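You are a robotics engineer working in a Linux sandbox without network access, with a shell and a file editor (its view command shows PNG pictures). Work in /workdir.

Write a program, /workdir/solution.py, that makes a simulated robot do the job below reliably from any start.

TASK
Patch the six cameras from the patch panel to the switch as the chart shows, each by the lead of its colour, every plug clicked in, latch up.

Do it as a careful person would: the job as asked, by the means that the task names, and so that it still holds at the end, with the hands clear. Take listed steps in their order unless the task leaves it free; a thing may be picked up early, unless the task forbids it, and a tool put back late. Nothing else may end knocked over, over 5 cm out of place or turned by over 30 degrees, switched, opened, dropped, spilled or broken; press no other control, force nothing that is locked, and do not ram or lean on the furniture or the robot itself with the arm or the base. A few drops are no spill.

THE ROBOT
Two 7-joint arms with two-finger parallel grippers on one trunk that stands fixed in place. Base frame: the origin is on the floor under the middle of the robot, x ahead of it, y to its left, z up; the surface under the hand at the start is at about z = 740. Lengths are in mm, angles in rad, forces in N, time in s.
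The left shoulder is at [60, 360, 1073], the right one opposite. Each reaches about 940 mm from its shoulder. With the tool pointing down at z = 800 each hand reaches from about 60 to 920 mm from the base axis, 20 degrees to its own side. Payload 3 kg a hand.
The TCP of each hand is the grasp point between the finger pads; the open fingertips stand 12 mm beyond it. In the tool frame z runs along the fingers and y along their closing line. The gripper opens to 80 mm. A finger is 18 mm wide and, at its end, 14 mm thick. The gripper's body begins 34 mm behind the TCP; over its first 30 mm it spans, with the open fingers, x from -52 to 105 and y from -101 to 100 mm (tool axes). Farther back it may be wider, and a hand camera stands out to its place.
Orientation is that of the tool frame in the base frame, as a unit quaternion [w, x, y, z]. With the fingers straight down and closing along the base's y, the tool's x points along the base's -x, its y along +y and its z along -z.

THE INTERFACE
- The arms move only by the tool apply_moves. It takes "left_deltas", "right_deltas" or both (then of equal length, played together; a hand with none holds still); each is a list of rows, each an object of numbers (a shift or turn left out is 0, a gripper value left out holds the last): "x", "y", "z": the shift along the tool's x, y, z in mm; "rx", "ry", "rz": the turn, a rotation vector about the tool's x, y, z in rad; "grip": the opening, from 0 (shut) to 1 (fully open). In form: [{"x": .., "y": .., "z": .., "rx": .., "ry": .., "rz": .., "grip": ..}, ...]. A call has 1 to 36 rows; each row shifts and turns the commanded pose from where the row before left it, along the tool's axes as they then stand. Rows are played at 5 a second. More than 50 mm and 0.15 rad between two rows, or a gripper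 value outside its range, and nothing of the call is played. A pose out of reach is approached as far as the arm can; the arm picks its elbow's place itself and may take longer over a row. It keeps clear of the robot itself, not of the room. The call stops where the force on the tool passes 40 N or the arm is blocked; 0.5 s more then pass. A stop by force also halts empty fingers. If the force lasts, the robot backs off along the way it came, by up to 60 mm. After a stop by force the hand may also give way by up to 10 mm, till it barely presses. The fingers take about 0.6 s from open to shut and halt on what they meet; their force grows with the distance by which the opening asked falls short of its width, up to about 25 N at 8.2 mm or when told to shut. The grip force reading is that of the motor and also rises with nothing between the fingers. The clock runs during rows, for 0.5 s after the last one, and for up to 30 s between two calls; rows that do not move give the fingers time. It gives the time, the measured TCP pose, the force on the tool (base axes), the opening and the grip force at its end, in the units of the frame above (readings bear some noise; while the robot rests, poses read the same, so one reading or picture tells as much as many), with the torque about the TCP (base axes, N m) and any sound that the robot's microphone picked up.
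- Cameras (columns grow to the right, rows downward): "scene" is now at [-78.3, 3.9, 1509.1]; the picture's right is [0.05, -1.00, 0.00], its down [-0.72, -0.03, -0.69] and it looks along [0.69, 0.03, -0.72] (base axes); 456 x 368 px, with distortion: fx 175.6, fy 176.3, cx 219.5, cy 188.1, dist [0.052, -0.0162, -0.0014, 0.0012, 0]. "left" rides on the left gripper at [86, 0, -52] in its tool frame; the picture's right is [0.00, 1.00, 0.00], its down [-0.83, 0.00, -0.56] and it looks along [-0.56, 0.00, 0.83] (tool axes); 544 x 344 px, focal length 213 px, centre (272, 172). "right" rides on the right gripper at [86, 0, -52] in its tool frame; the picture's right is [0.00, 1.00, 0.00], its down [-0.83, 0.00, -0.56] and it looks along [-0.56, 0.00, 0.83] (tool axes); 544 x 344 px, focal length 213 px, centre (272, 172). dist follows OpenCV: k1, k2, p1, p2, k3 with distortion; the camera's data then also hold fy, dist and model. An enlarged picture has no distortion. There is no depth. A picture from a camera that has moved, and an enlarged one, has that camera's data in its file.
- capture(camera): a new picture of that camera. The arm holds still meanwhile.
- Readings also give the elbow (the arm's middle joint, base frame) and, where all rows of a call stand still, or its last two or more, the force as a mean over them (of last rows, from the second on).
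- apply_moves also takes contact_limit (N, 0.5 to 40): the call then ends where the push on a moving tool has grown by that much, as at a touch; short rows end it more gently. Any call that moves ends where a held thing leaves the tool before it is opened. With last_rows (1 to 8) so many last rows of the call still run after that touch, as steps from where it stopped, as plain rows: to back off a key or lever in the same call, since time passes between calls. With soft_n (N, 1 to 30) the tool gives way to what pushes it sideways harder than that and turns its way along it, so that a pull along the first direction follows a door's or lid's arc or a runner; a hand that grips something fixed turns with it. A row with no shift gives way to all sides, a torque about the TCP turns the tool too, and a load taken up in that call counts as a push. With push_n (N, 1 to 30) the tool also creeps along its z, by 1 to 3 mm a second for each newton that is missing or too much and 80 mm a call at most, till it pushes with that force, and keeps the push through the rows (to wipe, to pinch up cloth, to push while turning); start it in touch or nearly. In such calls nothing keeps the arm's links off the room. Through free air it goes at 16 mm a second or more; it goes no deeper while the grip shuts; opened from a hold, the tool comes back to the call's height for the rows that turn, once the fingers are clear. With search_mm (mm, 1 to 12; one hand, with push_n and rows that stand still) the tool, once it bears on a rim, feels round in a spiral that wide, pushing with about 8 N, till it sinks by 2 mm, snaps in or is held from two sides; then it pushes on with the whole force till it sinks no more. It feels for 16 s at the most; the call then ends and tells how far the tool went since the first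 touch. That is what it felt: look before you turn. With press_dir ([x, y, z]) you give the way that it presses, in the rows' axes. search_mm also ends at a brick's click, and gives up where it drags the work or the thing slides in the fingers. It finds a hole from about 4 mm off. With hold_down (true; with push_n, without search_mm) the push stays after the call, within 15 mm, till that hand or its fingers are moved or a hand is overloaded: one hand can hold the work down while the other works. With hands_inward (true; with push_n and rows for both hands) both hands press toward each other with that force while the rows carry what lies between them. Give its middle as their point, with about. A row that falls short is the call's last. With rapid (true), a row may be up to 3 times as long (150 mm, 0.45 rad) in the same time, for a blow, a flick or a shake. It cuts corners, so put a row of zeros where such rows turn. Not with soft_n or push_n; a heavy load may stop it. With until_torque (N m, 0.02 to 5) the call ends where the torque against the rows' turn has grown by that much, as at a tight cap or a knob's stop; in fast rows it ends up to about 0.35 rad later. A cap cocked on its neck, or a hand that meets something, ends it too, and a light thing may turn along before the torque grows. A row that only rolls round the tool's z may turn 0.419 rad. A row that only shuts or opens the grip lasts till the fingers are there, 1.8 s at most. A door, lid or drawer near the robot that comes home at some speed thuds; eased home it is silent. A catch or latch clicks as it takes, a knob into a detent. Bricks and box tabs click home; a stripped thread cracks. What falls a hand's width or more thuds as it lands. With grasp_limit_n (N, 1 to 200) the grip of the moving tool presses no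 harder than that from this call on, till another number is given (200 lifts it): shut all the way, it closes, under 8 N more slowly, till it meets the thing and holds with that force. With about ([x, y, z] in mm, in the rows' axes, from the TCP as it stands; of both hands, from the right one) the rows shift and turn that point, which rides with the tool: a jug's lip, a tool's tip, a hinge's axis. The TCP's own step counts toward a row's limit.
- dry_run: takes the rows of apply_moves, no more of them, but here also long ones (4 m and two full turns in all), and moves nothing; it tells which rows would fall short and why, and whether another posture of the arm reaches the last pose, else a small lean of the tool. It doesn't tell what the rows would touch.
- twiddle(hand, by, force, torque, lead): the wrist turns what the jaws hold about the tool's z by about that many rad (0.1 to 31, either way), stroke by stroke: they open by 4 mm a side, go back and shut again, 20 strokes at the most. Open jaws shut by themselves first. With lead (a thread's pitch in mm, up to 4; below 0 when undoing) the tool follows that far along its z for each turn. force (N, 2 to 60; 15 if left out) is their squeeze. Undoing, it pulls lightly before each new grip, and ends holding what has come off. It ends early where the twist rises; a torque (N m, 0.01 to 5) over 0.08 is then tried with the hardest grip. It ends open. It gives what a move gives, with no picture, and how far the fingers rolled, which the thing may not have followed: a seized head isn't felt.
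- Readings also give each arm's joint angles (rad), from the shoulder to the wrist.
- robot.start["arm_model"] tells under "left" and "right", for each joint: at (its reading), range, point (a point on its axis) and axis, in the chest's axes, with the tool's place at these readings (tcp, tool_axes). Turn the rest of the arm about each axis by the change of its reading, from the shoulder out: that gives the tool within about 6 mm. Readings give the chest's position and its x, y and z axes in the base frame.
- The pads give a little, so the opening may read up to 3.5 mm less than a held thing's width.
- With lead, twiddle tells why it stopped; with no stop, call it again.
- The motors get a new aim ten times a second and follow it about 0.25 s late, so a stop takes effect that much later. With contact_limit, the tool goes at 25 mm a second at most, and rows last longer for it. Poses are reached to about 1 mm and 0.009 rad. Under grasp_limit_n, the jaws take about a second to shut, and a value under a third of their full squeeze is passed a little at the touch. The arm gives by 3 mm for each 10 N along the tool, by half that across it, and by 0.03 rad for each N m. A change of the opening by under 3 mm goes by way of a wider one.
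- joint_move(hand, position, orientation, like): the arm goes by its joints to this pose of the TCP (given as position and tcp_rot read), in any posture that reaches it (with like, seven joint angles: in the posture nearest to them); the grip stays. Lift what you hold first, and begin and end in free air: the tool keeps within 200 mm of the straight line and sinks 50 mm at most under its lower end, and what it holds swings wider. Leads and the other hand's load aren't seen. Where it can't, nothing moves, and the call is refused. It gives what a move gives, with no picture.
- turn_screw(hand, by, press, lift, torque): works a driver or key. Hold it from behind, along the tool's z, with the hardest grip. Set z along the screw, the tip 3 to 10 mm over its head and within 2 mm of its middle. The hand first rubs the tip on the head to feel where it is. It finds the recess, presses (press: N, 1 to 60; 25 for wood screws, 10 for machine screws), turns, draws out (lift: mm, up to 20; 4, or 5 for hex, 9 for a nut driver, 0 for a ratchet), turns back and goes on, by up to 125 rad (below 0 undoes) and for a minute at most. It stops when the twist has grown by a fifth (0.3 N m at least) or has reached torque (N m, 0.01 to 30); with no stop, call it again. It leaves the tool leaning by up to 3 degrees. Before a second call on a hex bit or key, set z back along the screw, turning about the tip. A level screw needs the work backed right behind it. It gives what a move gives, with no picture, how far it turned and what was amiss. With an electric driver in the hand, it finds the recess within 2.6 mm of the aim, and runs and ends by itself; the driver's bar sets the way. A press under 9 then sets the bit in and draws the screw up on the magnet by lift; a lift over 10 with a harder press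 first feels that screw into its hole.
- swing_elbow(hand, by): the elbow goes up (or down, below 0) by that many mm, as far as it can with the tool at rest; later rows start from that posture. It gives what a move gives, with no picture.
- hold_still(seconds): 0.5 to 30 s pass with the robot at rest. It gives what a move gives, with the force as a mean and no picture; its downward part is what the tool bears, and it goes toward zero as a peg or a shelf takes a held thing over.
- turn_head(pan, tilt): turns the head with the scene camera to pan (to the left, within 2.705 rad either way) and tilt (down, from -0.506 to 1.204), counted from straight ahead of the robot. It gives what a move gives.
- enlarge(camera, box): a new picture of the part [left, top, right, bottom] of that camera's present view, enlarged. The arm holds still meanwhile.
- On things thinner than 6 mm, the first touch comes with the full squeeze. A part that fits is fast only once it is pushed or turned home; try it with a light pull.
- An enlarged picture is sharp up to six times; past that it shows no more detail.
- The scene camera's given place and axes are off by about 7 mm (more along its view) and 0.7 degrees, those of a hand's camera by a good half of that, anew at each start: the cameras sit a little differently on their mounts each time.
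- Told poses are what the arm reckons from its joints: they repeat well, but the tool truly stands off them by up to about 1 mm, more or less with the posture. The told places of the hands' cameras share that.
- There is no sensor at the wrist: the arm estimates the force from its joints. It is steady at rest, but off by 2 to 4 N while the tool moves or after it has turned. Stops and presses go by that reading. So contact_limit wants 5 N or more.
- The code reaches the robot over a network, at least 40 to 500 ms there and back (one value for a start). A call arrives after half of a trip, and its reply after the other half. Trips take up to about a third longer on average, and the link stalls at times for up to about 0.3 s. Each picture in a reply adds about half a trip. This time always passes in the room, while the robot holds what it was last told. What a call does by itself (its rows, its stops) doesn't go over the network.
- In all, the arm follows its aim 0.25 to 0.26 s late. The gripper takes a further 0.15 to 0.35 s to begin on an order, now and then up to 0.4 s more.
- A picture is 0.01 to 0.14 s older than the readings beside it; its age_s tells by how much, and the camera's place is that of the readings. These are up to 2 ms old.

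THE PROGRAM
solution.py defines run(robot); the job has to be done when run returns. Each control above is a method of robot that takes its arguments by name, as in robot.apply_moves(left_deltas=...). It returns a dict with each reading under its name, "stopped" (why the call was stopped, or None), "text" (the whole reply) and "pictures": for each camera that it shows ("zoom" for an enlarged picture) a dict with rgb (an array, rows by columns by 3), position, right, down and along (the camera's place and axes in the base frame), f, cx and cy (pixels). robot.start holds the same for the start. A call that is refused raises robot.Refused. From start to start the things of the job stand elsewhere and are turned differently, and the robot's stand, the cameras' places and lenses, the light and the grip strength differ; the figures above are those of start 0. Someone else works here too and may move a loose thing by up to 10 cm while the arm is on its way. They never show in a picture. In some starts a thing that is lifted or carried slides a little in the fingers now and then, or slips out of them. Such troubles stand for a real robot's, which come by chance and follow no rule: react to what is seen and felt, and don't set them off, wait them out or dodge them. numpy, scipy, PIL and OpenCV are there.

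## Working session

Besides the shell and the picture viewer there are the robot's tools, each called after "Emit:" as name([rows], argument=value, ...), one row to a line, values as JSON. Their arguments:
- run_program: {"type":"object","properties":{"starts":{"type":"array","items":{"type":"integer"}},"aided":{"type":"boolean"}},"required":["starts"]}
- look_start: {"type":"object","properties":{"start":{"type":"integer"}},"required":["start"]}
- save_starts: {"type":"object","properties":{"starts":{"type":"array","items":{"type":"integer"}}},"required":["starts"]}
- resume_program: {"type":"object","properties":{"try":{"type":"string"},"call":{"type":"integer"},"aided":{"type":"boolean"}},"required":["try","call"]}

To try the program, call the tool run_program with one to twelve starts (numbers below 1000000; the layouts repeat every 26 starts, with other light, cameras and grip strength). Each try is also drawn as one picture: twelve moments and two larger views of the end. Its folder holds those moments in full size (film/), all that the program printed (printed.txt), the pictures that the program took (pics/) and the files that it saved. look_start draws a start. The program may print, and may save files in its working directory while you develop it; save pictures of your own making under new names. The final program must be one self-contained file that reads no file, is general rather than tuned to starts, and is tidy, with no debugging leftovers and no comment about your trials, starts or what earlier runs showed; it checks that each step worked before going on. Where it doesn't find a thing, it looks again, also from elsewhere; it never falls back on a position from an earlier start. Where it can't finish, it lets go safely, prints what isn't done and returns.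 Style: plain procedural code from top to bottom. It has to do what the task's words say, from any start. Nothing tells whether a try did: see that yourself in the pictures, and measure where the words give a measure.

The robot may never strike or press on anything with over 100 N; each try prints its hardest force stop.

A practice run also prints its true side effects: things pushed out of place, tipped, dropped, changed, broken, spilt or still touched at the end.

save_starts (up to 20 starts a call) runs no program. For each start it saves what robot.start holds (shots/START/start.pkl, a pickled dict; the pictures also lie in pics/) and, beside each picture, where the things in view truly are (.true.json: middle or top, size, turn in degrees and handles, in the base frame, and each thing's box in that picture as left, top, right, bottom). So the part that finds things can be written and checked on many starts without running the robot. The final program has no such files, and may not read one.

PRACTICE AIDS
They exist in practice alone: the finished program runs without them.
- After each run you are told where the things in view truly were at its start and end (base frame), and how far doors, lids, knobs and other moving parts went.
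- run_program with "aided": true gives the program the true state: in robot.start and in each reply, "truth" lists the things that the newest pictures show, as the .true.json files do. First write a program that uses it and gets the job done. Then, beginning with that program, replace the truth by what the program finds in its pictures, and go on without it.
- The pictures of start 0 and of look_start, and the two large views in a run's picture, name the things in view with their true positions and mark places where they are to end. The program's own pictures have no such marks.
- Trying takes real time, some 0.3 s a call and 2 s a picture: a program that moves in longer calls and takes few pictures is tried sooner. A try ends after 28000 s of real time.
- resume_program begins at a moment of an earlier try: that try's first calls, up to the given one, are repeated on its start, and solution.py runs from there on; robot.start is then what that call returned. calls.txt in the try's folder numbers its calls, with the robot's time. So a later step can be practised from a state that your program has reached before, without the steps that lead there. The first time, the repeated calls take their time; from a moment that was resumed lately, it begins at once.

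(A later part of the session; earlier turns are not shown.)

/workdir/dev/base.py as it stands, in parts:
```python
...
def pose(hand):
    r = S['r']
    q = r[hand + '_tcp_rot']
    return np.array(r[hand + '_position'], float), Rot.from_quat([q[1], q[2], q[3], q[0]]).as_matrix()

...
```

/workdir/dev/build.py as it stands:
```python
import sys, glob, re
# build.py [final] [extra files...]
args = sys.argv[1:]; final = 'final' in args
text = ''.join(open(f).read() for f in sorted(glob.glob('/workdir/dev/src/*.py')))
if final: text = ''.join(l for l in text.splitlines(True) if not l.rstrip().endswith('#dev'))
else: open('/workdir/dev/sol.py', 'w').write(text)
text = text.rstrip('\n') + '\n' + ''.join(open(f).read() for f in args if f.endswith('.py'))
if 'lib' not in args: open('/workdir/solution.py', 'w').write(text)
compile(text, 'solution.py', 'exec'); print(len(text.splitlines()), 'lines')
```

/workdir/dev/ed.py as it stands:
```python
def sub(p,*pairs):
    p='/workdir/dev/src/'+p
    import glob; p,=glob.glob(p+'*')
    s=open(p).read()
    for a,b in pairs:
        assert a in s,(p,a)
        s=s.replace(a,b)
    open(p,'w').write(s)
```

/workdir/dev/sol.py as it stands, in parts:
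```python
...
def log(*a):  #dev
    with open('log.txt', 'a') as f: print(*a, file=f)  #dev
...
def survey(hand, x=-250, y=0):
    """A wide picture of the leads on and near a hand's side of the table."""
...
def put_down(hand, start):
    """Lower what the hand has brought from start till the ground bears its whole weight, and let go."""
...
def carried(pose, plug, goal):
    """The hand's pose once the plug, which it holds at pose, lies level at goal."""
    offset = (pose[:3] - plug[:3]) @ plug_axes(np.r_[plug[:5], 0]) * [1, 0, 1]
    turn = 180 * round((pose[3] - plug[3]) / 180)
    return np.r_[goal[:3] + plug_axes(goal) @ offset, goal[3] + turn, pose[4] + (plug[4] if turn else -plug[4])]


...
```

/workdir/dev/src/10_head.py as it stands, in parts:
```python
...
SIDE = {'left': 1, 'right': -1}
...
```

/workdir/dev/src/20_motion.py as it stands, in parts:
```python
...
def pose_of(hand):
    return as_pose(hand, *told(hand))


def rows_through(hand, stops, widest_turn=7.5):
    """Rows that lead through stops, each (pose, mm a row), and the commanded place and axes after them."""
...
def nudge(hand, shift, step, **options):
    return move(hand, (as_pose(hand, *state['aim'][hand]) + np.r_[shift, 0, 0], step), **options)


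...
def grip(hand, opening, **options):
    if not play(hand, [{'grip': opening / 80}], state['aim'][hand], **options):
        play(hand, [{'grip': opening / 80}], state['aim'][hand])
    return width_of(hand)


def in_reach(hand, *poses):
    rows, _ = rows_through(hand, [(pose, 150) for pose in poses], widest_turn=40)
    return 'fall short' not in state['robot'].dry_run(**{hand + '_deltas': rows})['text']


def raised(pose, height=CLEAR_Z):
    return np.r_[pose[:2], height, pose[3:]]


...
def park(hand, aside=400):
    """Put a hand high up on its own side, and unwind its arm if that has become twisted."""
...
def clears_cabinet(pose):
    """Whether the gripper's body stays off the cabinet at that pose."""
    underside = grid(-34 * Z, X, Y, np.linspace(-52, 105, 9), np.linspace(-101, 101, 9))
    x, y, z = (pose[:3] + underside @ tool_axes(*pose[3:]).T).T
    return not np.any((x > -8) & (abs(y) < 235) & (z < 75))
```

View /workdir/pics/m3.png

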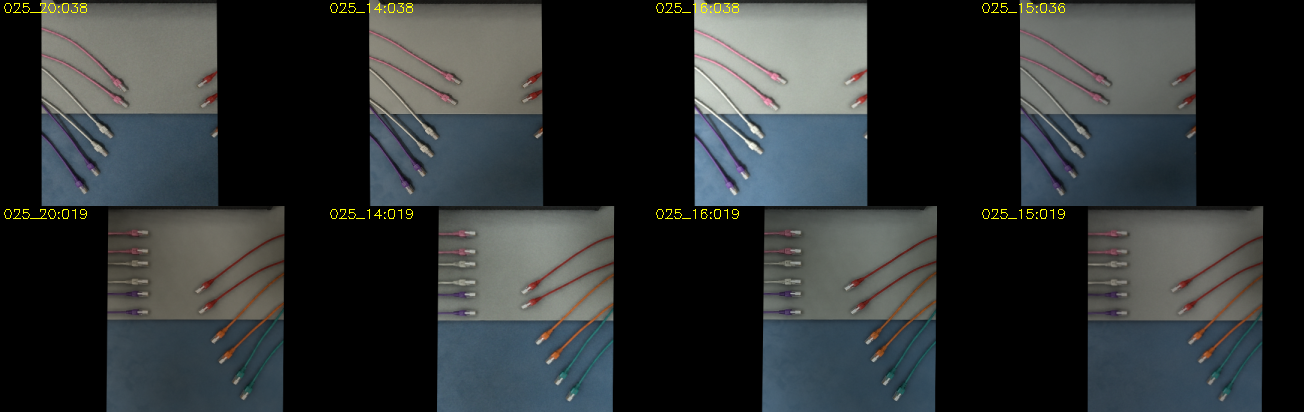

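```bash
cd /workdir/dev; cp -r src src_025; python3 - <<'E'
from ed import sub
sub('75',("end[4]) - .3\n","end[4]) + .4\n"),("nudge(hand, room / 2, 8,","nudge(hand, room / 2 + 3 * Z, 8,"))
sub('20',('''    rows, _ = rows_through(hand, [(pose, 150) for pose in poses], widest_turn=40)
''','''    if any(abs(pose[3] + 45 * SIDE[hand]) > 178 for pose in poses):
        return False
    rows, _ = rows_through(hand, [(pose, 150) for pose in poses], widest_turn=40)
'''))
sub('80',('''            if (abs(pose[3] + 45 * SIDE[hand]) < 172 and clears_cabinet(pose)
                    and in_reach(hand, overturned, pose, raised(pose), raised(home), home + [12, 0, 0, 0, 0])):
''','''            way = overturned, pose, raised(pose), raised(home), home + [12, 0, 0, 0, 0]
            if clears_cabinet(pose) and in_reach(hand, *way):
'''),
('''def plug_in(''','''def lay_aside(hand, taken_at, goal):
    """Put a held plug down at goal, turned back toward how it was taken as far as the wrist needs."""
    start = pose_of(hand)
    move(hand, (raised(start), 15), contact_limit=12)
    choices = [raised(np.r_[goal[:3], yaw, goal[4]]) for yaw in np.linspace(goal[3], taken_at[3], 4)]
    move(hand, (next((pose for pose in choices if in_reach(hand, pose)), raised(taken_at)), 25), contact_limit=12)
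    put_down(hand, start)


def plug_in('''),
('''        move(hand, (raised(pose_of(hand)), 15), (raised(carried(pose, plug, refuge)), 25), contact_limit=12)
        put_down(hand, home)
''','''        lay_aside(hand, pose, carried(pose, plug, refuge))
'''),("> 2300: return","> 2800: return"))
sub('90',("        break  #dev\n",""),("    for hand in SIDE:\n        park(hand)","    survey('right'); survey('left')  #dev\n    for hand in SIDE:\n        park(hand)"))
E
cat > inj.py <<'E'


# dev: drop the plug at a random point of some carries
import sys
_rng = np.random.default_rng(int(os.getcwd().split('start')[-1]))
_drops = {'plug_in': set(_rng.choice(13, 3, replace=False)), 'lay_out': set(_rng.choice(12, 1))}
_count, _move = {'plug_in': -1, 'lay_out': -1}, move
def move(hand, *stops, **options):
    who = sys._getframe(1).f_code.co_name
    if who in _count:
        _count[who] += 1
        if _count[who] in _drops[who]:
            share = _rng.random()
            part = stops[1][0] + share * (stops[-1][0] - stops[1][0])
            log('  INJECT%d' % (10 * share))
            _move(hand, *stops[:1 + (who == 'plug_in')], (part, 25)); grip(hand, 40); grip(hand, 40)
            nudge(hand, 15 * Z, 10); grip(hand, 0)
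            return False
    return _move(hand, *stops, **options)
E
python3 build.py inj.py
```

```text
1158 lines
```

Emit:
run_program(starts=[21,22,23,24,25,27])

```text
start 21: the program ran to its end; ended at 2405 s after 1299 calls; force stops 0; side effects: none; picture: runs/026_start21/film.png
truly, at the start (base frame, mm): orange patch lead middle [595.0, -326.0, 751.0]; first orange patch plug middle [572.0, -185.0, 753.0], turned 1.0 degrees; second orange patch plug middle [614.0, -184.0, 753.0], turned 1.0 degrees; purple patch lead middle [518.0, 59.0, 751.0]; first purple patch plug middle [500.0, -83.0, 753.0], turned -179.0 degrees; second purple patch plug middle [542.0, -82.0, 753.0], turned -179.0 degrees; red patch lead middle [665.0, -325.0, 751.0]; first red patch plug middle [642.0, -184.0, 753.0], turned 1.0 degrees; second red patch plug middle [684.0, -183.0, 753.0], turned 1.0 degrees; white patch lead middle [589.0, 60.0, 751.0]; first white patch plug middle [570.0, -81.0, 753.0], turned -179.0 degrees; second white patch plug middle [612.0, -81.0, 753.0], turned -179.0 degrees; pink patch lead middle [659.0, 62.0, 751.0]; first pink patch plug middle [640.0, -80.0, 753.0], turned -179.0 degrees; second pink patch plug middle [682.0, -79.0, 753.0], turned -179.0 degrees; teal patch lead middle [525.0, -327.0, 751.0]
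truly, at the end (base frame, mm): orange patch lead middle [596.0, -54.0, 771.0]; first orange patch plug middle [726.0, 62.0, 786.0], turned -89.0 degrees; second orange patch plug middle [729.0, -154.0, 786.0], turned -89.0 degrees; purple patch lead middle [600.0, -92.0, 777.0]; first purple patch plug middle [730.0, -210.0, 786.0], turned -89.0 degrees; second purple patch plug middle [726.0, 34.0, 786.0], turned -89.0 degrees; red patch lead middle [590.0, -64.0, 768.0]; first red patch plug middle [727.0, 6.0, 786.0], turned -89.0 degrees; second red patch plug middle [729.0, -126.0, 786.0], turned -89.0 degrees; white patch lead middle [546.0, -101.0, 775.0]; first white patch plug middle [727.0, -22.0, 786.0], turned -89.0 degrees; second white patch plug middle [489.0, -267.0, 762.0], turned -173.0 degrees; pink patch lead middle [591.0, -112.0, 766.0]; first pink patch plug middle [730.0, -182.0, 786.0], turned -89.0 degrees; second pink patch plug middle [728.0, -50.0, 786.0], turned -89.0 degrees; teal patch lead middle [599.0, -189.0, 769.0]
Not done: the white lead is not in switch port 6, counted from the left.

start 22: the program ran to its end; ended at 2229 s after 1262 calls; force stops 1, the hardest at 51 N; side effects: none; picture: runs/026_start22/film.png
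truly, at the start (base frame, mm): orange patch lead middle [587.0, -219.0, 751.0]; first orange patch plug middle [569.0, -77.0, 753.0], turned -1.0 degrees; second orange patch plug middle [611.0, -78.0, 753.0], turned -1.0 degrees; purple patch lead middle [526.0, 169.0, 751.0]; first purple patch plug middle [501.0, 28.0, 753.0], turned 179.0 degrees; second purple patch plug middle [543.0, 27.0, 753.0], turned 179.0 degrees; red patch lead middle [657.0, -220.0, 751.0]; first red patch plug middle [639.0, -78.0, 753.0], turned -1.0 degrees; second red patch plug middle [681.0, -79.0, 753.0], turned -1.0 degrees; white patch lead middle [596.0, 167.0, 751.0]; first white patch plug middle [571.0, 26.0, 753.0], turned 179.0 degrees; second white patch plug middle [613.0, 26.0, 753.0], turned 179.0 degrees; pink patch lead middle [666.0, 166.0, 751.0]; first pink patch plug middle [641.0, 25.0, 753.0], turned 179.0 degrees; second pink patch plug middle [683.0, 24.0, 753.0], turned 179.0 degrees; teal patch lead middle [517.0, -217.0, 751.0]
truly, at the end (base frame, mm): orange patch lead middle [545.0, -14.0, 772.0]; first orange patch plug middle [341.0, 8.0, 747.0], turned -94.0 degrees; second orange patch plug middle [729.0, -53.0, 786.0], turned -91.0 degrees; purple patch lead middle [603.0, 18.0, 772.0]; first purple patch plug middle [728.0, -109.0, 786.0], turned -91.0 degrees; second purple patch plug middle [733.0, 135.0, 786.0], turned -91.0 degrees; red patch lead middle [594.0, 42.0, 765.0]; first red patch plug middle [732.0, 107.0, 786.0], turned -91.0 degrees; second red patch plug middle [730.0, -25.0, 786.0], turned -91.0 degrees; white patch lead middle [602.0, -41.0, 770.0]; first white patch plug middle [727.0, -165.0, 786.0], turned -91.0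 degrees; second white patch plug middle [732.0, 79.0, 786.0], turned -91.0 degrees; pink patch lead middle [593.0, -6.0, 766.0]; first pink patch plug middle [729.0, -81.0, 786.0], turned -91.0 degrees; second pink patch plug middle [731.0, 51.0, 786.0], turned -91.0 degrees; teal patch lead middle [599.0, -91.0, 769.0]
Not done: the orange lead is not in panel jack 1, counted from the left.

start 23: the program ran to its end; ended at 1562 s after 813 calls; force stops 0; side effects: none; picture: runs/026_start23/film.png
truly, at the start (base frame, mm): orange patch lead middle [605.0, -174.0, 751.0]; first orange patch plug middle [581.0, -33.0, 753.0], turned 1.0 degrees; second orange patch plug middle [623.0, -32.0, 753.0], turned 1.0 degrees; purple patch lead middle [528.0, 211.0, 751.0]; first purple patch plug middle [509.0, 69.0, 753.0], turned -179.0 degrees; second purple patch plug middle [551.0, 70.0, 753.0], turned -179.0 degrees; red patch lead middle [675.0, -173.0, 751.0]; first red patch plug middle [651.0, -31.0, 753.0], turned 1.0 degrees; second red patch plug middle [693.0, -31.0, 753.0], turned 1.0 degrees; white patch lead middle [598.0, 212.0, 751.0]; first white patch plug middle [579.0, 71.0, 753.0], turned -179.0 degrees; second white patch plug middle [621.0, 71.0, 753.0], turned -179.0 degrees; pink patch lead middle [668.0, 214.0, 751.0]; first pink patch plug middle [649.0, 72.0, 753.0], turned -179.0 degrees; second pink patch plug middle [691.0, 73.0, 753.0], turned -179.0 degrees; teal patch lead middle [535.0, -175.0, 751.0]
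truly, at the end (base frame, mm): orange patch lead middle [606.0, 98.0, 770.0]; first orange patch plug middle [735.0, 214.0, 786.0], turned -89.0 degrees; second orange patch plug middle [739.0, -2.0, 786.0], turned -89.0 degrees; purple patch lead middle [609.0, 70.0, 774.0]; first purple patch plug middle [740.0, -58.0, 786.0], turned -89.0 degrees; second purple patch plug middle [735.0, 186.0, 786.0], turned -89.0 degrees; red patch lead middle [599.0, 88.0, 767.0]; first red patch plug middle [736.0, 158.0, 786.0], turned -89.0 degrees; second red patch plug middle [738.0, 26.0, 786.0], turned -89.0 degrees; white patch lead middle [611.0, 6.0, 770.0]; first white patch plug middle [741.0, -114.0, 786.0], turned -89.0 degrees; second white patch plug middle [736.0, 130.0, 786.0], turned -89.0 degrees; pink patch lead middle [601.0, 43.0, 766.0]; first pink patch plug middle [739.0, -30.0, 786.0], turned -89.0 degrees; second pink patch plug middle [737.0, 102.0, 786.0], turned -89.0 degrees; teal patch lead middle [609.0, -45.0, 769.0]
All six leads are patched; every plug is fast and shows in its jack.

start 24: the program ran to its end; ended at 1606 s after 869 calls; force stops 1, the hardest at 40 N; side effects: none; picture: runs/026_start24/film.png
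truly, at the start (base frame, mm): orange patch lead middle [591.0, -268.0, 751.0]; first orange patch plug middle [575.0, -126.0, 753.0], turned -2.0 degrees; second orange patch plug middle [617.0, -127.0, 753.0], turned -2.0 degrees; purple patch lead middle [535.0, 121.0, 751.0]; first purple patch plug middle [509.0, -20.0, 753.0], turned 178.0 degrees; second purple patch plug middle [551.0, -21.0, 753.0], turned 178.0 degrees; red patch lead middle [661.0, -270.0, 751.0]; first red patch plug middle [645.0, -128.0, 753.0], turned -2.0 degrees; second red patch plug middle [687.0, -130.0, 753.0], turned -2.0 degrees; white patch lead middle [605.0, 118.0, 751.0]; first white patch plug middle [579.0, -22.0, 753.0], turned 178.0 degrees; second white patch plug middle [621.0, -24.0, 753.0], turned 178.0 degrees; pink patch lead middle [675.0, 116.0, 751.0]; first pink patch plug middle [648.0, -25.0, 753.0], turned 178.0 degrees; second pink patch plug middle [690.0, -26.0, 753.0], turned 178.0 degrees; teal patch lead middle [521.0, -265.0, 751.0]
truly, at the end (base frame, mm): orange patch lead middle [606.0, 5.0, 770.0]; first orange patch plug middle [741.0, 112.0, 786.0], turned -92.0 degrees; second orange patch plug middle [734.0, -104.0, 786.0], turned -92.0 degrees; purple patch lead middle [608.0, -30.0, 773.0]; first purple patch plug middle [732.0, -160.0, 786.0], turned -92.0 degrees; second purple patch plug middle [740.0, 84.0, 786.0], turned -92.0 degrees; red patch lead middle [600.0, -10.0, 765.0]; first red patch plug middle [739.0, 56.0, 786.0], turned -92.0 degrees; second red patch plug middle [735.0, -76.0, 786.0], turned -92.0 degrees; white patch lead middle [606.0, -89.0, 769.0]; first white patch plug middle [730.0, -216.0, 786.0],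 turned -92.0 degrees; second white patch plug middle [738.0, 28.0, 786.0], turned -92.0 degrees; pink patch lead middle [598.0, -56.0, 766.0]; first pink patch plug middle [733.0, -132.0, 786.0], turned -92.0 degrees; second pink patch plug middle [738.0, 0.0, 786.0], turned -92.0 degrees; teal patch lead middle [602.0, -136.0, 769.0]
All six leads are patched; every plug is fast and shows in its jack.

start 25: the program ran to its end; ended at 2530 s after 1239 calls; force stops 0; side effects: none; picture: runs/026_start25/film.png
truly, at the start (base frame, mm): orange patch lead middle [587.0, -212.0, 751.0]; first orange patch plug middle [570.0, -70.0, 753.0], turned -1.0 degrees; second orange patch plug middle [612.0, -71.0, 753.0], turned -1.0 degrees; purple patch lead middle [526.0, 176.0, 751.0]; first purple patch plug middle [502.0, 35.0, 753.0], turned 179.0 degrees; second purple patch plug middle [544.0, 34.0, 753.0], turned 179.0 degrees; red patch lead middle [657.0, -213.0, 751.0]; first red patch plug middle [640.0, -71.0, 753.0], turned -1.0 degrees; second red patch plug middle [682.0, -72.0, 753.0], turned -1.0 degrees; white patch lead middle [596.0, 175.0, 751.0]; first white patch plug middle [572.0, 34.0, 753.0], turned 179.0 degrees; second white patch plug middle [614.0, 33.0, 753.0], turned 179.0 degrees; pink patch lead middle [666.0, 173.0, 751.0]; first pink patch plug middle [642.0, 32.0, 753.0], turned 179.0 degrees; second pink patch plug middle [684.0, 31.0, 753.0], turned 179.0 degrees; teal patch lead middle [517.0, -210.0, 751.0]
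truly, at the end (base frame, mm): orange patch lead middle [600.0, 59.0, 769.0]; first orange patch plug middle [733.0, 170.0, 786.0], turned -91.0 degrees; second orange patch plug middle [728.0, -46.0, 786.0], turned -91.0 degrees; purple patch lead middle [602.0, 32.0, 774.0]; first purple patch plug middle [727.0, -102.0, 786.0], turned -91.0 degrees; second purple patch plug middle [733.0, 142.0, 786.0], turned -91.0 degrees; red patch lead middle [593.0, 48.0, 766.0]; first red patch plug middle [732.0, 114.0, 786.0], turned -91.0 degrees; second red patch plug middle [729.0, -18.0, 786.0], turned -91.0 degrees; white patch lead middle [601.0, -33.0, 770.0]; first white patch plug middle [726.0, -158.0, 786.0], turned -91.0 degrees; second white patch plug middle [731.0, 86.0, 786.0], turned -91.0 degrees; pink patch lead middle [593.0, 3.0, 765.0]; first pink patch plug middle [728.0, -74.0, 786.0], turned -91.0 degrees; second pink patch plug middle [731.0, 58.0, 786.0], turned -91.0 degrees; teal patch lead middle [592.0, -91.0, 766.0]
Not done: the teal lead is not in panel jack 6, counted from the left.

start 27: the program ran to its end; ended at 101 s after 76 calls; force stops 0; side effects: none; picture: runs/026_start27/film.png
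truly, at the start (base frame, mm): orange patch lead middle [597.0, -109.0, 751.0]; first orange patch plug middle [577.0, 32.0, 753.0], turned -1.0 degrees; second orange patch plug middle [619.0, 32.0, 753.0], turned -1.0 degrees; purple patch lead middle [530.0, 278.0, 751.0]; first purple patch plug middle [508.0, 136.0, 753.0], turned 179.0 degrees; second purple patch plug middle [550.0, 136.0, 753.0], turned 179.0 degrees; red patch lead middle [667.0, -110.0, 751.0]; first red patch plug middle [647.0, 32.0, 753.0], turned -1.0 degrees; second red patch plug middle [689.0, 31.0, 753.0], turned -1.0 degrees; white patch lead middle [600.0, 277.0, 751.0]; first white patch plug middle [578.0, 136.0, 753.0], turned 179.0 degrees; second white patch plug middle [620.0, 135.0, 753.0], turned 179.0 degrees; pink patch lead middle [670.0, 276.0, 751.0]; first pink patch plug middle [648.0, 135.0, 753.0], turned 179.0 degrees; second pink patch plug middle [690.0, 135.0, 753.0], turned 179.0 degrees; teal patch lead middle [527.0, -109.0, 751.0]
truly, at the end (base frame, mm): orange patch lead middle [597.0, -109.0, 751.0]; first orange patch plug middle [577.0, 32.0, 753.0], turned -1.0 degrees; second orange patch plug middle [619.0, 32.0, 753.0], turned -1.0 degrees; purple patch lead middle [530.0, 278.0, 751.0]; first purple patch plug middle [508.0, 136.0, 753.0], turned 179.0 degrees; second purple patch plug middle [550.0, 136.0, 753.0], turned 179.0 degrees; red patch lead middle [667.0, -110.0, 751.0]; first red patch plug middle [647.0, 32.0, 753.0], turned -1.0 degrees; second red patch plug middle [689.0, 31.0, 753.0], turned -1.0 degrees; white patch lead middle [600.0, 277.0, 751.0]; first white patch plug middle [578.0, 136.0, 753.0], turned 179.0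 degrees; second white patch plug middle [620.0, 135.0, 753.0], turned 179.0 degrees; pink patch lead middle [670.0, 276.0, 751.0]; first pink patch plug middle [648.0, 135.0, 753.0], turned 179.0 degrees; second pink patch plug middle [690.0, 135.0, 753.0], turned 179.0 degrees; teal patch lead middle [527.0, -109.0, 751.0]
Nothing is patched: the cabinet or its chart could not be made out.
```

```bash
cd /workdir/dev; python3 story.py '026*' | grep . | sed 's/ NOPLUG([0-9.]*) jack[0-9]*([-0-9.,]*)//g'
```

```text
026_start21 ste ste sor sor sor sre sre spu spu swh swh INJECT0 swh spi spi | pi4,8@515 | pi8@558 | re2,6@604 | re2@643 LAY | re2@685 INJECT6 | re2@738 x | wh3,11@795 INJECT9 | wh3,11@844 NOHOLD fit14 | wh3,11@861 NOHOLD | wh3,11@877 NOHOLD fit-22 | wh3,11@904 NOHOLD fit-0 | wh3,11@928 NOHOLD fit13 | wh3,11@955 NOHOLD fit0 | wh3,11@980 fit-7 | wh3,11@1008 | wh11@1073 NOHOLD fit8 | or0,7@1085 | or0@1134 LAY | or0@1175 | te5,12@1222 INJECT4 thud | te5,12@1279 | te5@1317 | pu1,9@1361 x NOPLUG(12.3) | pu1,9@1434 fit6 | pu1,9@1466 LAY | pu1,9@1516 LAY | pu1,9@1547 | pu9@1587 | CHECK@1632 jack11(2,0.09) | wh11@1695 NOHOLD fit-7 | wh11@1712 NOHOLD fit11 | wh11@1740 fit14 | wh11@1764 fit0 | wh11@1792 NOHOLD fit-7 | wh11@1825 fit16 | wh11@1849 NOHOLD fit12 | wh11@1882 NOHOLD fit10 | wh11@1907 NOHOLD fit-6 | wh11@1933 NOHOLD fit31 LAY | CHECK@1991 jack11(2,0.08) | wh11@2051 LAY | wh11@2097 thud fit-8 | wh11@2116 fit17 | wh11@2138 fit18 | wh11@2158 NOHOLD fit-6 | wh11@2190 fit23 | wh11@2214 NOHOLD fit-5 | wh11@2245 fit24 | wh11@2272 fit-10 | wh11@2301 fit20 | CHECK@2328 jack11(2,0.08) | END@2405
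026_start22 ste ste INJECT6 ste sor sor sor sre sre spu spu swh swh spi spi | pi4,8@473 | pi8@520 | re2,6@562 | re2@598 LAY | re2@636 | wh3,11@682 INJECT4 | wh3,11@723 x CAUGHT | wh11@766 | or0,7@812 | or0@852 LAY | or0@890 INJECT9 | or0@945 NOHOLD fit28 LAY | or0@985 fit14 | or0@998 NOHOLD fit26 LAY | or0@1040 NOHOLD fit23 | or0@1071 fit6 | or0@1100 fit7 | or0@1125 fit8 | te5,12@1150 | te5@1194 | pu1,9@1241 | pu9@1279 INJECT8 | pu9@1336 NOHOLD LAY | pu9@1388 | CHECK@1433 jack0(-14,0.15) | or0@1490 fit6 | or0@1502 NOHOLD fit22 | or0@1530 fit13 | or0@1559 fit1 | or0@1584 fit2 | or0@1610 fit14 | or0@1636 fit8 | or0@1660 fit4 | or0@1688 NOHOLD fit20 | or0@1718 fit29 LAY FORCE | CHECK@1776 FOLLOW[2.0, -0.6, 0.0, 0.1, 0.97] jack0(2,0.02) | or0@1829 NOHOLD fit-15 | or0@1842 NOHOLD LAY NOCABLE | or0@1885 NOHOLD fit14 | or0@1904 NOHOLD fit-16 | or0@1916 NOHOLD LAY | or0@1976 LAY | or0@2012 LAY | or0@2049 LAY | or0@2089 LAY | or0@2126 LAY | CHECK@2164 FOLLOW[1.5, -0.6, 0.0, 0.2, 0.99] jack0(2,0.01) | END@2229
026_start23 ste ste INJECT1 ste sor sor sor sre sre spu spu swh swh spi spi FOLLOW[-1.5, -0.6, 0.0, 0.2, 0.97] | pi4,8@510 INJECT6 NOPLUG(0.0) FOLLOW[-2.2, -1.2, 0.0, 0.4, 0.94] jack4(2,0.00) | pi4,8@561 NOHOLD LAY | pi4,8@591 | pi8@634 | re2,6@685 | re2@726 LAY | re2@765 | wh3,11@815 INJECT8 NOPLUG(0.0) FOLLOW[-2.2, 0.0, 0.0, 0.1, 0.84] jack3(2,0.04) | wh3,11@862 NOHOLD fit9 | wh3,11@876 NOHOLD LAY | wh3,11@918 LAY | wh3,11@951 fit39 | wh11@1011 LAY | wh11@1051 | or0,7@1101 INJECT2 NOPLUG(0.0) FOLLOW[2.3, -0.1, 0.0, 0.0, 0.93] jack7(2,0.03) | or0,7@1153 | or0@1193 LAY | or0@1234 | te5,12@1285 | te5@1335 | pu1,9@1383 | pu9@1428 | CHECK@1477 | END@1562
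026_start24 ste ste sor sor sre sre spu spu swh INJECT5 FORCE swh swh spi spi | pi4,8@445 | pi8@491 | re2,6@535 | re2@582 LAY | re2@622 INJECT5 | re2@671 INJECT5 | re2@726 NOHOLD LAY | re2@780 | wh3,11@826 | wh11@866 | or0,7@909 | or0@951 LAY | or0@988 INJECT8 | or0@1041 NOHOLD LAY | or0@1080 NOHOLD LAY | or0@1121 NOHOLD LAY | or0@1162 NOHOLD LAY | or0@1200 NOHOLD LAY | or0@1250 NOHOLD LAY | or0@1306 | te5,12@1362 | te5@1406 | pu1,9@1449 | pu9@1490 | CHECK@1534 | END@1606
026_start25 ste ste sor INJECT3 sor sor sre sre spu spu swh swh swh spi spi | pi4,8@546 | pi8@598 INJECT0 | pi8@655 | re2,6@718 | re2@760 LAY | re2@803 | wh3,11@855 INJECT1 | wh3,11@904 LAY | wh3,11@938 LAY | wh3,11@971 | wh11@1013 | or0,7@1062 | or0@1110 LAY | or0@1154 | te5,12@1205 | te5@1257 INJECT9 | te5@1314 NOHOLD fit26 LAY | te5@1347 NOHOLD fit18 | te5@1366 NOHOLD fit1 | te5@1402 NOHOLD fit27 LAY | te5@1447 NOHOLD fit19 | te5@1466 NOHOLD fit35 | te5@1503 fit0 | te5@1536 NOHOLD fit1 | pu1,9@1569 | pu9@1616 | CHECK@1668 jack5(-14,0.15) | te5@1741 NOHOLD fit16 | te5@1757 NOHOLD fit1 | te5@1792 NOHOLD fit34 | te5@1824 fit3 | te5@1856 fit4 | te5@1887 NOHOLD fit2 | te5@1922 fit-1 | te5@1956 NOHOLD fit-0 | te5@1991 fit1 | te5@2024 NOHOLD fit8 | CHECK@2056 jack5(-14,0.15) | te5@2128 NOHOLD fit13 | te5@2144 NOHOLD fit8 | te5@2179 fit2 | te5@2208 NOHOLD fit34 | te5@2243 NOHOLD fit2 | te5@2280 fit3 | te5@2312 fit-1 | te5@2345 NOHOLD fit11 | te5@2379 fit-2 | te5@2408 NOHOLD fit-1 | CHECK@2443 jack5(-14,0.15) | END@2530
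026_start27 
```

```bash
cd /workdir/dev; ls; ls ../runs | tail -20; cat ../runs/026_start27/log.txt | head -60; cat ../runs/026_start27/printed.txt
```

```text
base.py
build.py
cal_0_left.pkl
cal_0_right.pkl
cal_10_left.pkl
cal_10_right.pkl
cal_4_left.pkl
cal_4_right.pkl
ctx.py
e1.py
e2.py
e3.py
e4.py
e5.py
e5h.py
ed.py
felt.py
held.pkl
inj.py
kits.json
mont.py
mot.py
moved.py
pm.py
seg.py
show.sh
slides.py
sol.py
src
src_015
src_017
src_025
story.py
sv.py
t1.py
t10.py
t11.py
t12.py
t13.py
t14.py
t15.py
t16.py
t17.py
t18.py
t19.py
t2.py
t3.py
t4.py
t5.py
t6.py
t7.py
t8.py
t9.py
troubles.py
util.py
vis0.py
022_start11
022_start14
022_start18
022_start6
022_start8
022_start9
023_start14
024_start14
025_start14
025_start15
025_start16
025_start17
025_start19
025_start20
026_start21
026_start22
026_start23
026_start24
026_start25
026_start27
    right t 1.4 aim [-200. -340.  250.   -0.   -0.] err [-0.  -0.7 -0.1  0.1  0. ] F [0.3, 0.1, 0.3] w 80.2 el [ 127. -358. 1393.] q [ 0.1 -0.  -0.1  2.3  0.   0.9  0. ] 
    left t 4.4 aim [-200.1  -20.   200.     0.    30. ] err [-0.1 -0.4 -0.6  0.1 -0. ] F [-1.3, 1.3, -3.5] w 80.2 el [ 198.  264. 1353.] q [ 0.6  0.3  0.1  2.1 -0.9  0.4  1.4] 
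cabinet 0.55 [745.  92. 748.   0.]
    right t 7.4 aim [-200. -400.  250.   -0.    0.] err [-0.7  0.9  0.2  0.1 -0. ] F [-0.5, 1.1, 0.1] w 80.2 el [ 115. -354. 1395.] q [ 0.1 -0.1 -0.   2.4 -0.   0.9  0.1] 
    left t 9.6 aim [-130.   90.  230.    0.   35.] err [ 0.2  0.4 -0.  -0.2 -0.1] F [-1.3, 0.6, -2.5] w 80.2 el [ 174.  331. 1378.] q [ 0.3  0.1 -0.1  2.4 -1.   0.1  1.2] 
    left t 11.9 aim [-55. 100. 150.  -0.   5.] err [ 0.1 -0.4 -0.2  0.1  0. ] F [-1.3, -1.3, -3.6] w 80.2 el [ 279.  328. 1313.] q [ 0.1  0.5  0.2  1.9 -0.2  0.7  0.4] 
    left t 14.7 aim [-65. 140. 115. -40.  20.] err [ 0.1  0.1  0.5 -0.1 -0.3] F [-1.0, -0.7, 1.4] w 80.2 el [ 285.  398. 1307.] q [-0.3  0.5  0.5  2.1 -0.2  0.3 -0.4] 
    left t 18.4 aim [-65.  60. 115.  30.  20.] err [-0.  -0.3  0.1  0.2 -0. ] F [-0.6, 0.6, -3.6] w 80.2 el [ 260.  235. 1299.] q [ 0.7  0.6 -0.3  2.  -0.3  0.5  1.2] 
    left t 21.1 aim [-35. 105. 100.  -0.  35.] err [ 0.7  0.1 -0.4 -0.1  0.1] F [-2.7, 2.0, -2.3] w 80.2 el [ 287.  246. 1279.] q [ 0.6  0.7 -0.4  2.1 -0.6 -0.1  0.9] 
calibrated left [8, 9, 8, 7] [744.21, 82.16, 747.76, -0.61] [-5.75, -2.07, 1.51, -0.26, -0.51, -0.21]
   kept k001_cal_left
    left t 25.1 aim [-200.  400.  250.   -0.    0.] err [ 0.2 -0.1 -0.  -0.1  0.1] F [-3.1, 0.6, -1.2] w 80.2 el [ 129.  374. 1392.] q [-0.5 -0.   0.3  2.3  0.   0.9 -0.3] 
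    right t 27.8 aim [-130.  -90.  230.   -0.   35.] err [ 0.8 -0.1 -0.3 -0.3  0.2] F [-0.4, 0.1, 0.8] w 80.2 el [ 209. -269. 1349.] q [ 0.5  0.3  0.1  2.  -0.9  0.4  1.4] 
    right t 30.4 aim [ -55.1 -100.   150.     0.     5. ] err [ 0.5 -1.  -0.4  0.1  0.1] F [0.4, 0.7, -0.4] w 80.2 el [ 310. -266. 1261.] q [ 0.3  0.7  0.3  1.5 -0.3  0.9  0.7] 
    right t 33.1 aim [ -65. -140.  115.   40.   20.] err [ 0.4 -0.2 -0.3 -0.1  0.1] F [0.5, 0.1, 0.2] w 80.2 el [ 314. -323. 1275.] q [ 0.   0.7  0.5  1.9 -0.5  0.3  0. ] 
    right t 36.7 aim [-65. -60. 115. -30.  20.] err [-0.1 -0.4 -0.9  0.1 -0.2] F [-1.1, 1.0, 1.3] w 80.2 el [ 281. -196. 1250.] q [ 0.7  0.7 -0.1  1.6 -0.4  0.7  1.4] 
    right t 39.3 aim [ -35. -105.  100.    0.   35.] err [ 0.6 -0.   0.4 -0.3  0. ] F [-0.7, 1.4, 0.8] w 80.2 el [ 285. -207. 1254.] q [ 0.7  0.7 -0.3  1.8 -0.8  0.2  1.3] 
calibrated right [10, 8, 8, 8] [745.86, 82.83, 748.6, -0.38] [1.49, 1.31, -11.45, 0.01, -0.07, 0.19]
   kept k002_cal_right
    right t 42.9 aim [-110.  -20.  215.   -0.   35.] err [-0.6 -0.6  0.1 -0.   0.1] F [0.2, 0.8, 0.8] w 80.2 el [ 220. -216. 1319.] q [ 0.8  0.5 -0.1  1.9 -0.8  0.4  1.3] 
chart fits [ 67  99  99  45 100  99] [73 76 95 62 73 94] [100 100 100  99  99  99] [90 91 85 96 91 86] [11  2 15  2  4 26]
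    right t 45.6 aim [-60. -40. 200.   0.  40.] err [ 0.2 -0.2 -0.4 -0.2 -0.4] F [-0.7, 1.4, 0.5] w 80.2 el [ 243. -207. 1295.] q [ 0.8  0.6 -0.2  1.8 -0.8  0.4  1.4] 
chart fits [ 71  99  99  46 100  99] [73 77 95 62 73 95] [100 100 100  99  99  99] [90 91 85 96 91 86] [13  3 18  2  5 25]
    right t 48.7 aim [-160.    0.  240.   -0.   35.] err [-0.  -0.3 -0.2 -0.   0.2] F [-1.8, 1.1, 0.4] w 80.2 el [ 191. -224. 1339.] q [ 0.9  0.4 -0.1  1.9 -0.8  0.5  1.4] 
chart fits [ 68  99  99  46 100  99] [73 76 94 62 73 95] [100  99 100  99  99  99] [90 90 85 96 91 86] [ 8  2 12  2  4 26]
    right t 52.4 aim [-200. -340.  250.    0.   -0.] err [ 0.1 -0.8 -1.2  0.1  0.2] F [-0.3, -0.3, -1.0] w 80.2 el [ 121. -351. 1394.] q [ 0.4 -0.1 -0.2  2.4 -0.   0.8  0.2] 
    left t 55.6 aim [-200.1  -20.   200.    -0.    30. ] err [-0.2 -0.3 -0.2  0.2  0. ] F [-2.1, 0.1, -2.0] w 80.2 el [ 185.  325. 1373.] q [-0.1  0.2  0.7  2.3 -1.1  0.4  1.5] 
cabinet 0.58 [745.   91.  747.8   0. ]
    right t 58.2 aim [-200. -400.  250.   -0.   -0.] err [ 0.8  0.2  0.4 -0.2 -0.2] F [0.1, -0.4, 0.7] w 80.2 el [ 117. -361. 1395.] q [ 0.4 -0.1 -0.3  2.4 -0.   0.9  0.1] 
    left t 60.2 aim [-130.   90.  230.   -0.   35.] err [ 0.3 -0.3  0.7 -0.1  0.1] F [0.1, 1.1, -2.1] w 80.2 el [ 180.  352. 1377.] q [-0.3  0.1  0.5  2.3 -1.1  0.2  1.3] 
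    left t 62.7 aim [-55. 100. 150.  -0.   5.] err [ 0.   0.1  0.  -0.2 -0.1] F [-2.5, -1.5, -2.9] w 80.2 el [ 298.  396. 1294.] q [-0.4  0.6  0.7  1.9 -0.6  0.8  0.6] 
    left t 65.4 aim [-65. 140. 115. -40.  20.] err [ 0.  -0.2  0.3 -0.1  0.1] F [-2.3, 0.8, -0.7] w 80.2 el [ 291.  468. 1277.] q [-0.7  0.7  0.8  2.1 -0.8  0.4 -0. ] 
    left t 69.0 aim [-65.1  60.  115.   30.   20. ] err [ 0.1  0.1 -0.2  0.1  0.1] F [-1.6, -0.4, -3.8] w 80.2 el [ 295.  322. 1297.] q [ 0.   0.6  0.3  1.9 -0.8  0.6  1.5] 
    left t 71.7 aim [-35. 105. 100.  -0.  35.] err [-0.1 -0.1 -0.1 -0.  -0.1] F [-1.2, -0.4, -1.2] w 80.2 el [ 310.  338. 1282.] q [ 0.   0.6  0.1  1.9 -1.5  0.1  1.6] 
calibrated left [9, 10, 8, 7] [744.59, 81.76, 747.74, -0.6] [-6.24, -2.31, 2.03, -0.26, -0.48, -0.22]
   kept k003_cal_left
    left t 76.5 aim [-200.  400.  250.    0.    0.] err [ 0.5 -1.   0.3 -0.1 -0.3] F [-1.5, 0.0, -1.4] w 80.2 el [ 132.  367. 1391.] q [-1.  -0.   0.8  2.3  0.   0.9 -0.3] 
    right t 79.3 aim [-130.  -90.  230.    0.   35.] err [-0.6  0.3 -0.6 -0.   0. ] F [-1.5, 0.6, 0.9] w 80.2 el [ 195. -251. 1350.] q [ 0.8  0.3 -0.2  2.1 -0.8  0.4  1.3] 
    right t 81.8 aim [ -55. -100.  150.    0.    5.] err [-0.4  0.8 -0.6  0.3 -0.1] F [-1.3, -0.3, 0.9] w 80.2 el [ 297. -244. 1266.] q [ 0.4  0.7  0.1  1.5 -0.2  0.8  0.6] 
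    right t 84.6 aim [ -65.  -140.1  115.    40.    20. ] err [0.6 0.1 0.6 0.2 0. ] F [-0.7, -0.1, 1.7] w 80.2 el [ 304. -301. 1282.] q [ 0.1  0.6  0.3  1.9 -0.2  0.3 -0.1] 
    right t 88.3 aim [-65. -60. 115. -30.  20.] err [-0.4  0.4 -0.8 -0.   0.1] F [-0.9, 1.1, 0.0] w 80.2 el [ 262. -171. 1247.] q [ 0.8  0.8 -0.3  1.6 -0.2  0.7  1.3] 
    right t 90.9 aim [ -35. -105.  100.   -0.   35.] err [0.1 0.1 0.2 0.  0.2] F [-1.4, 1.4, 0.4] w 80.2 el [ 270. -182. 1249.] q [ 0.8  0.8 -0.4  1.8 -0.5  0.1  1.1] 
calibrated right [10, 8, 8, 8] [746.16, 82.62, 748.56, -0.49] [1.19, 1.22, -11.51, -0.0, -0.05, 0.28]
   kept k004_cal_right
    right t 94.5 aim [-110.  -20.  215.    0.   35.] err [ 0.  -0.  -0.5  0.1  0.2] F [-1.1, 1.0, 1.2] w 80.2 el [ 199. -189. 1314.] q [ 1.   0.5 -0.4  1.9 -0.5  0.4  1.2] 
chart fits [72 99 99 47 99 99] [74 77 95 63 73 94] [100  99 100  99  99  99] [89 90 84 96 91 86] [10  2 15  2  4 27]
    right t 97.2 aim [-60. -40. 200.  -0.  40.] err [-0.1 -0.   0.4 -0.3 -0.2] F [-1.1, 1.3, 0.0] w 80.2 el [ 221. -176. 1290.] q [ 1.   0.6 -0.5  1.8 -0.6  0.3  1.2] 
chart fits [76 99 99 48 99 99] [74 77 95 62 73 95] [ 99  99 100  99  99 100] [89 90 84 96 91 86] [13  3 18  2  4 24]
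    right t 100.3 aim [-160.    0.  240.    0.   35.] err [-0.3 -0.4 -0.3 -0.1  0.1] F [-0.9, 1.6, 0.3] w 80.2 el [ 168. -200. 1336.] q [ 1.2  0.4 -0.5  2.  -0.6  0.4  1.3] 
chart fits [72 99 99 47 99 99] [74 77 95 62 73 94] [100  99 100  99  99 100] [90 90 84 96 91 86] [ 8  2 12  2  4 26]
None
Nothing is patched: the cabinet or its chart could not be made out.
```

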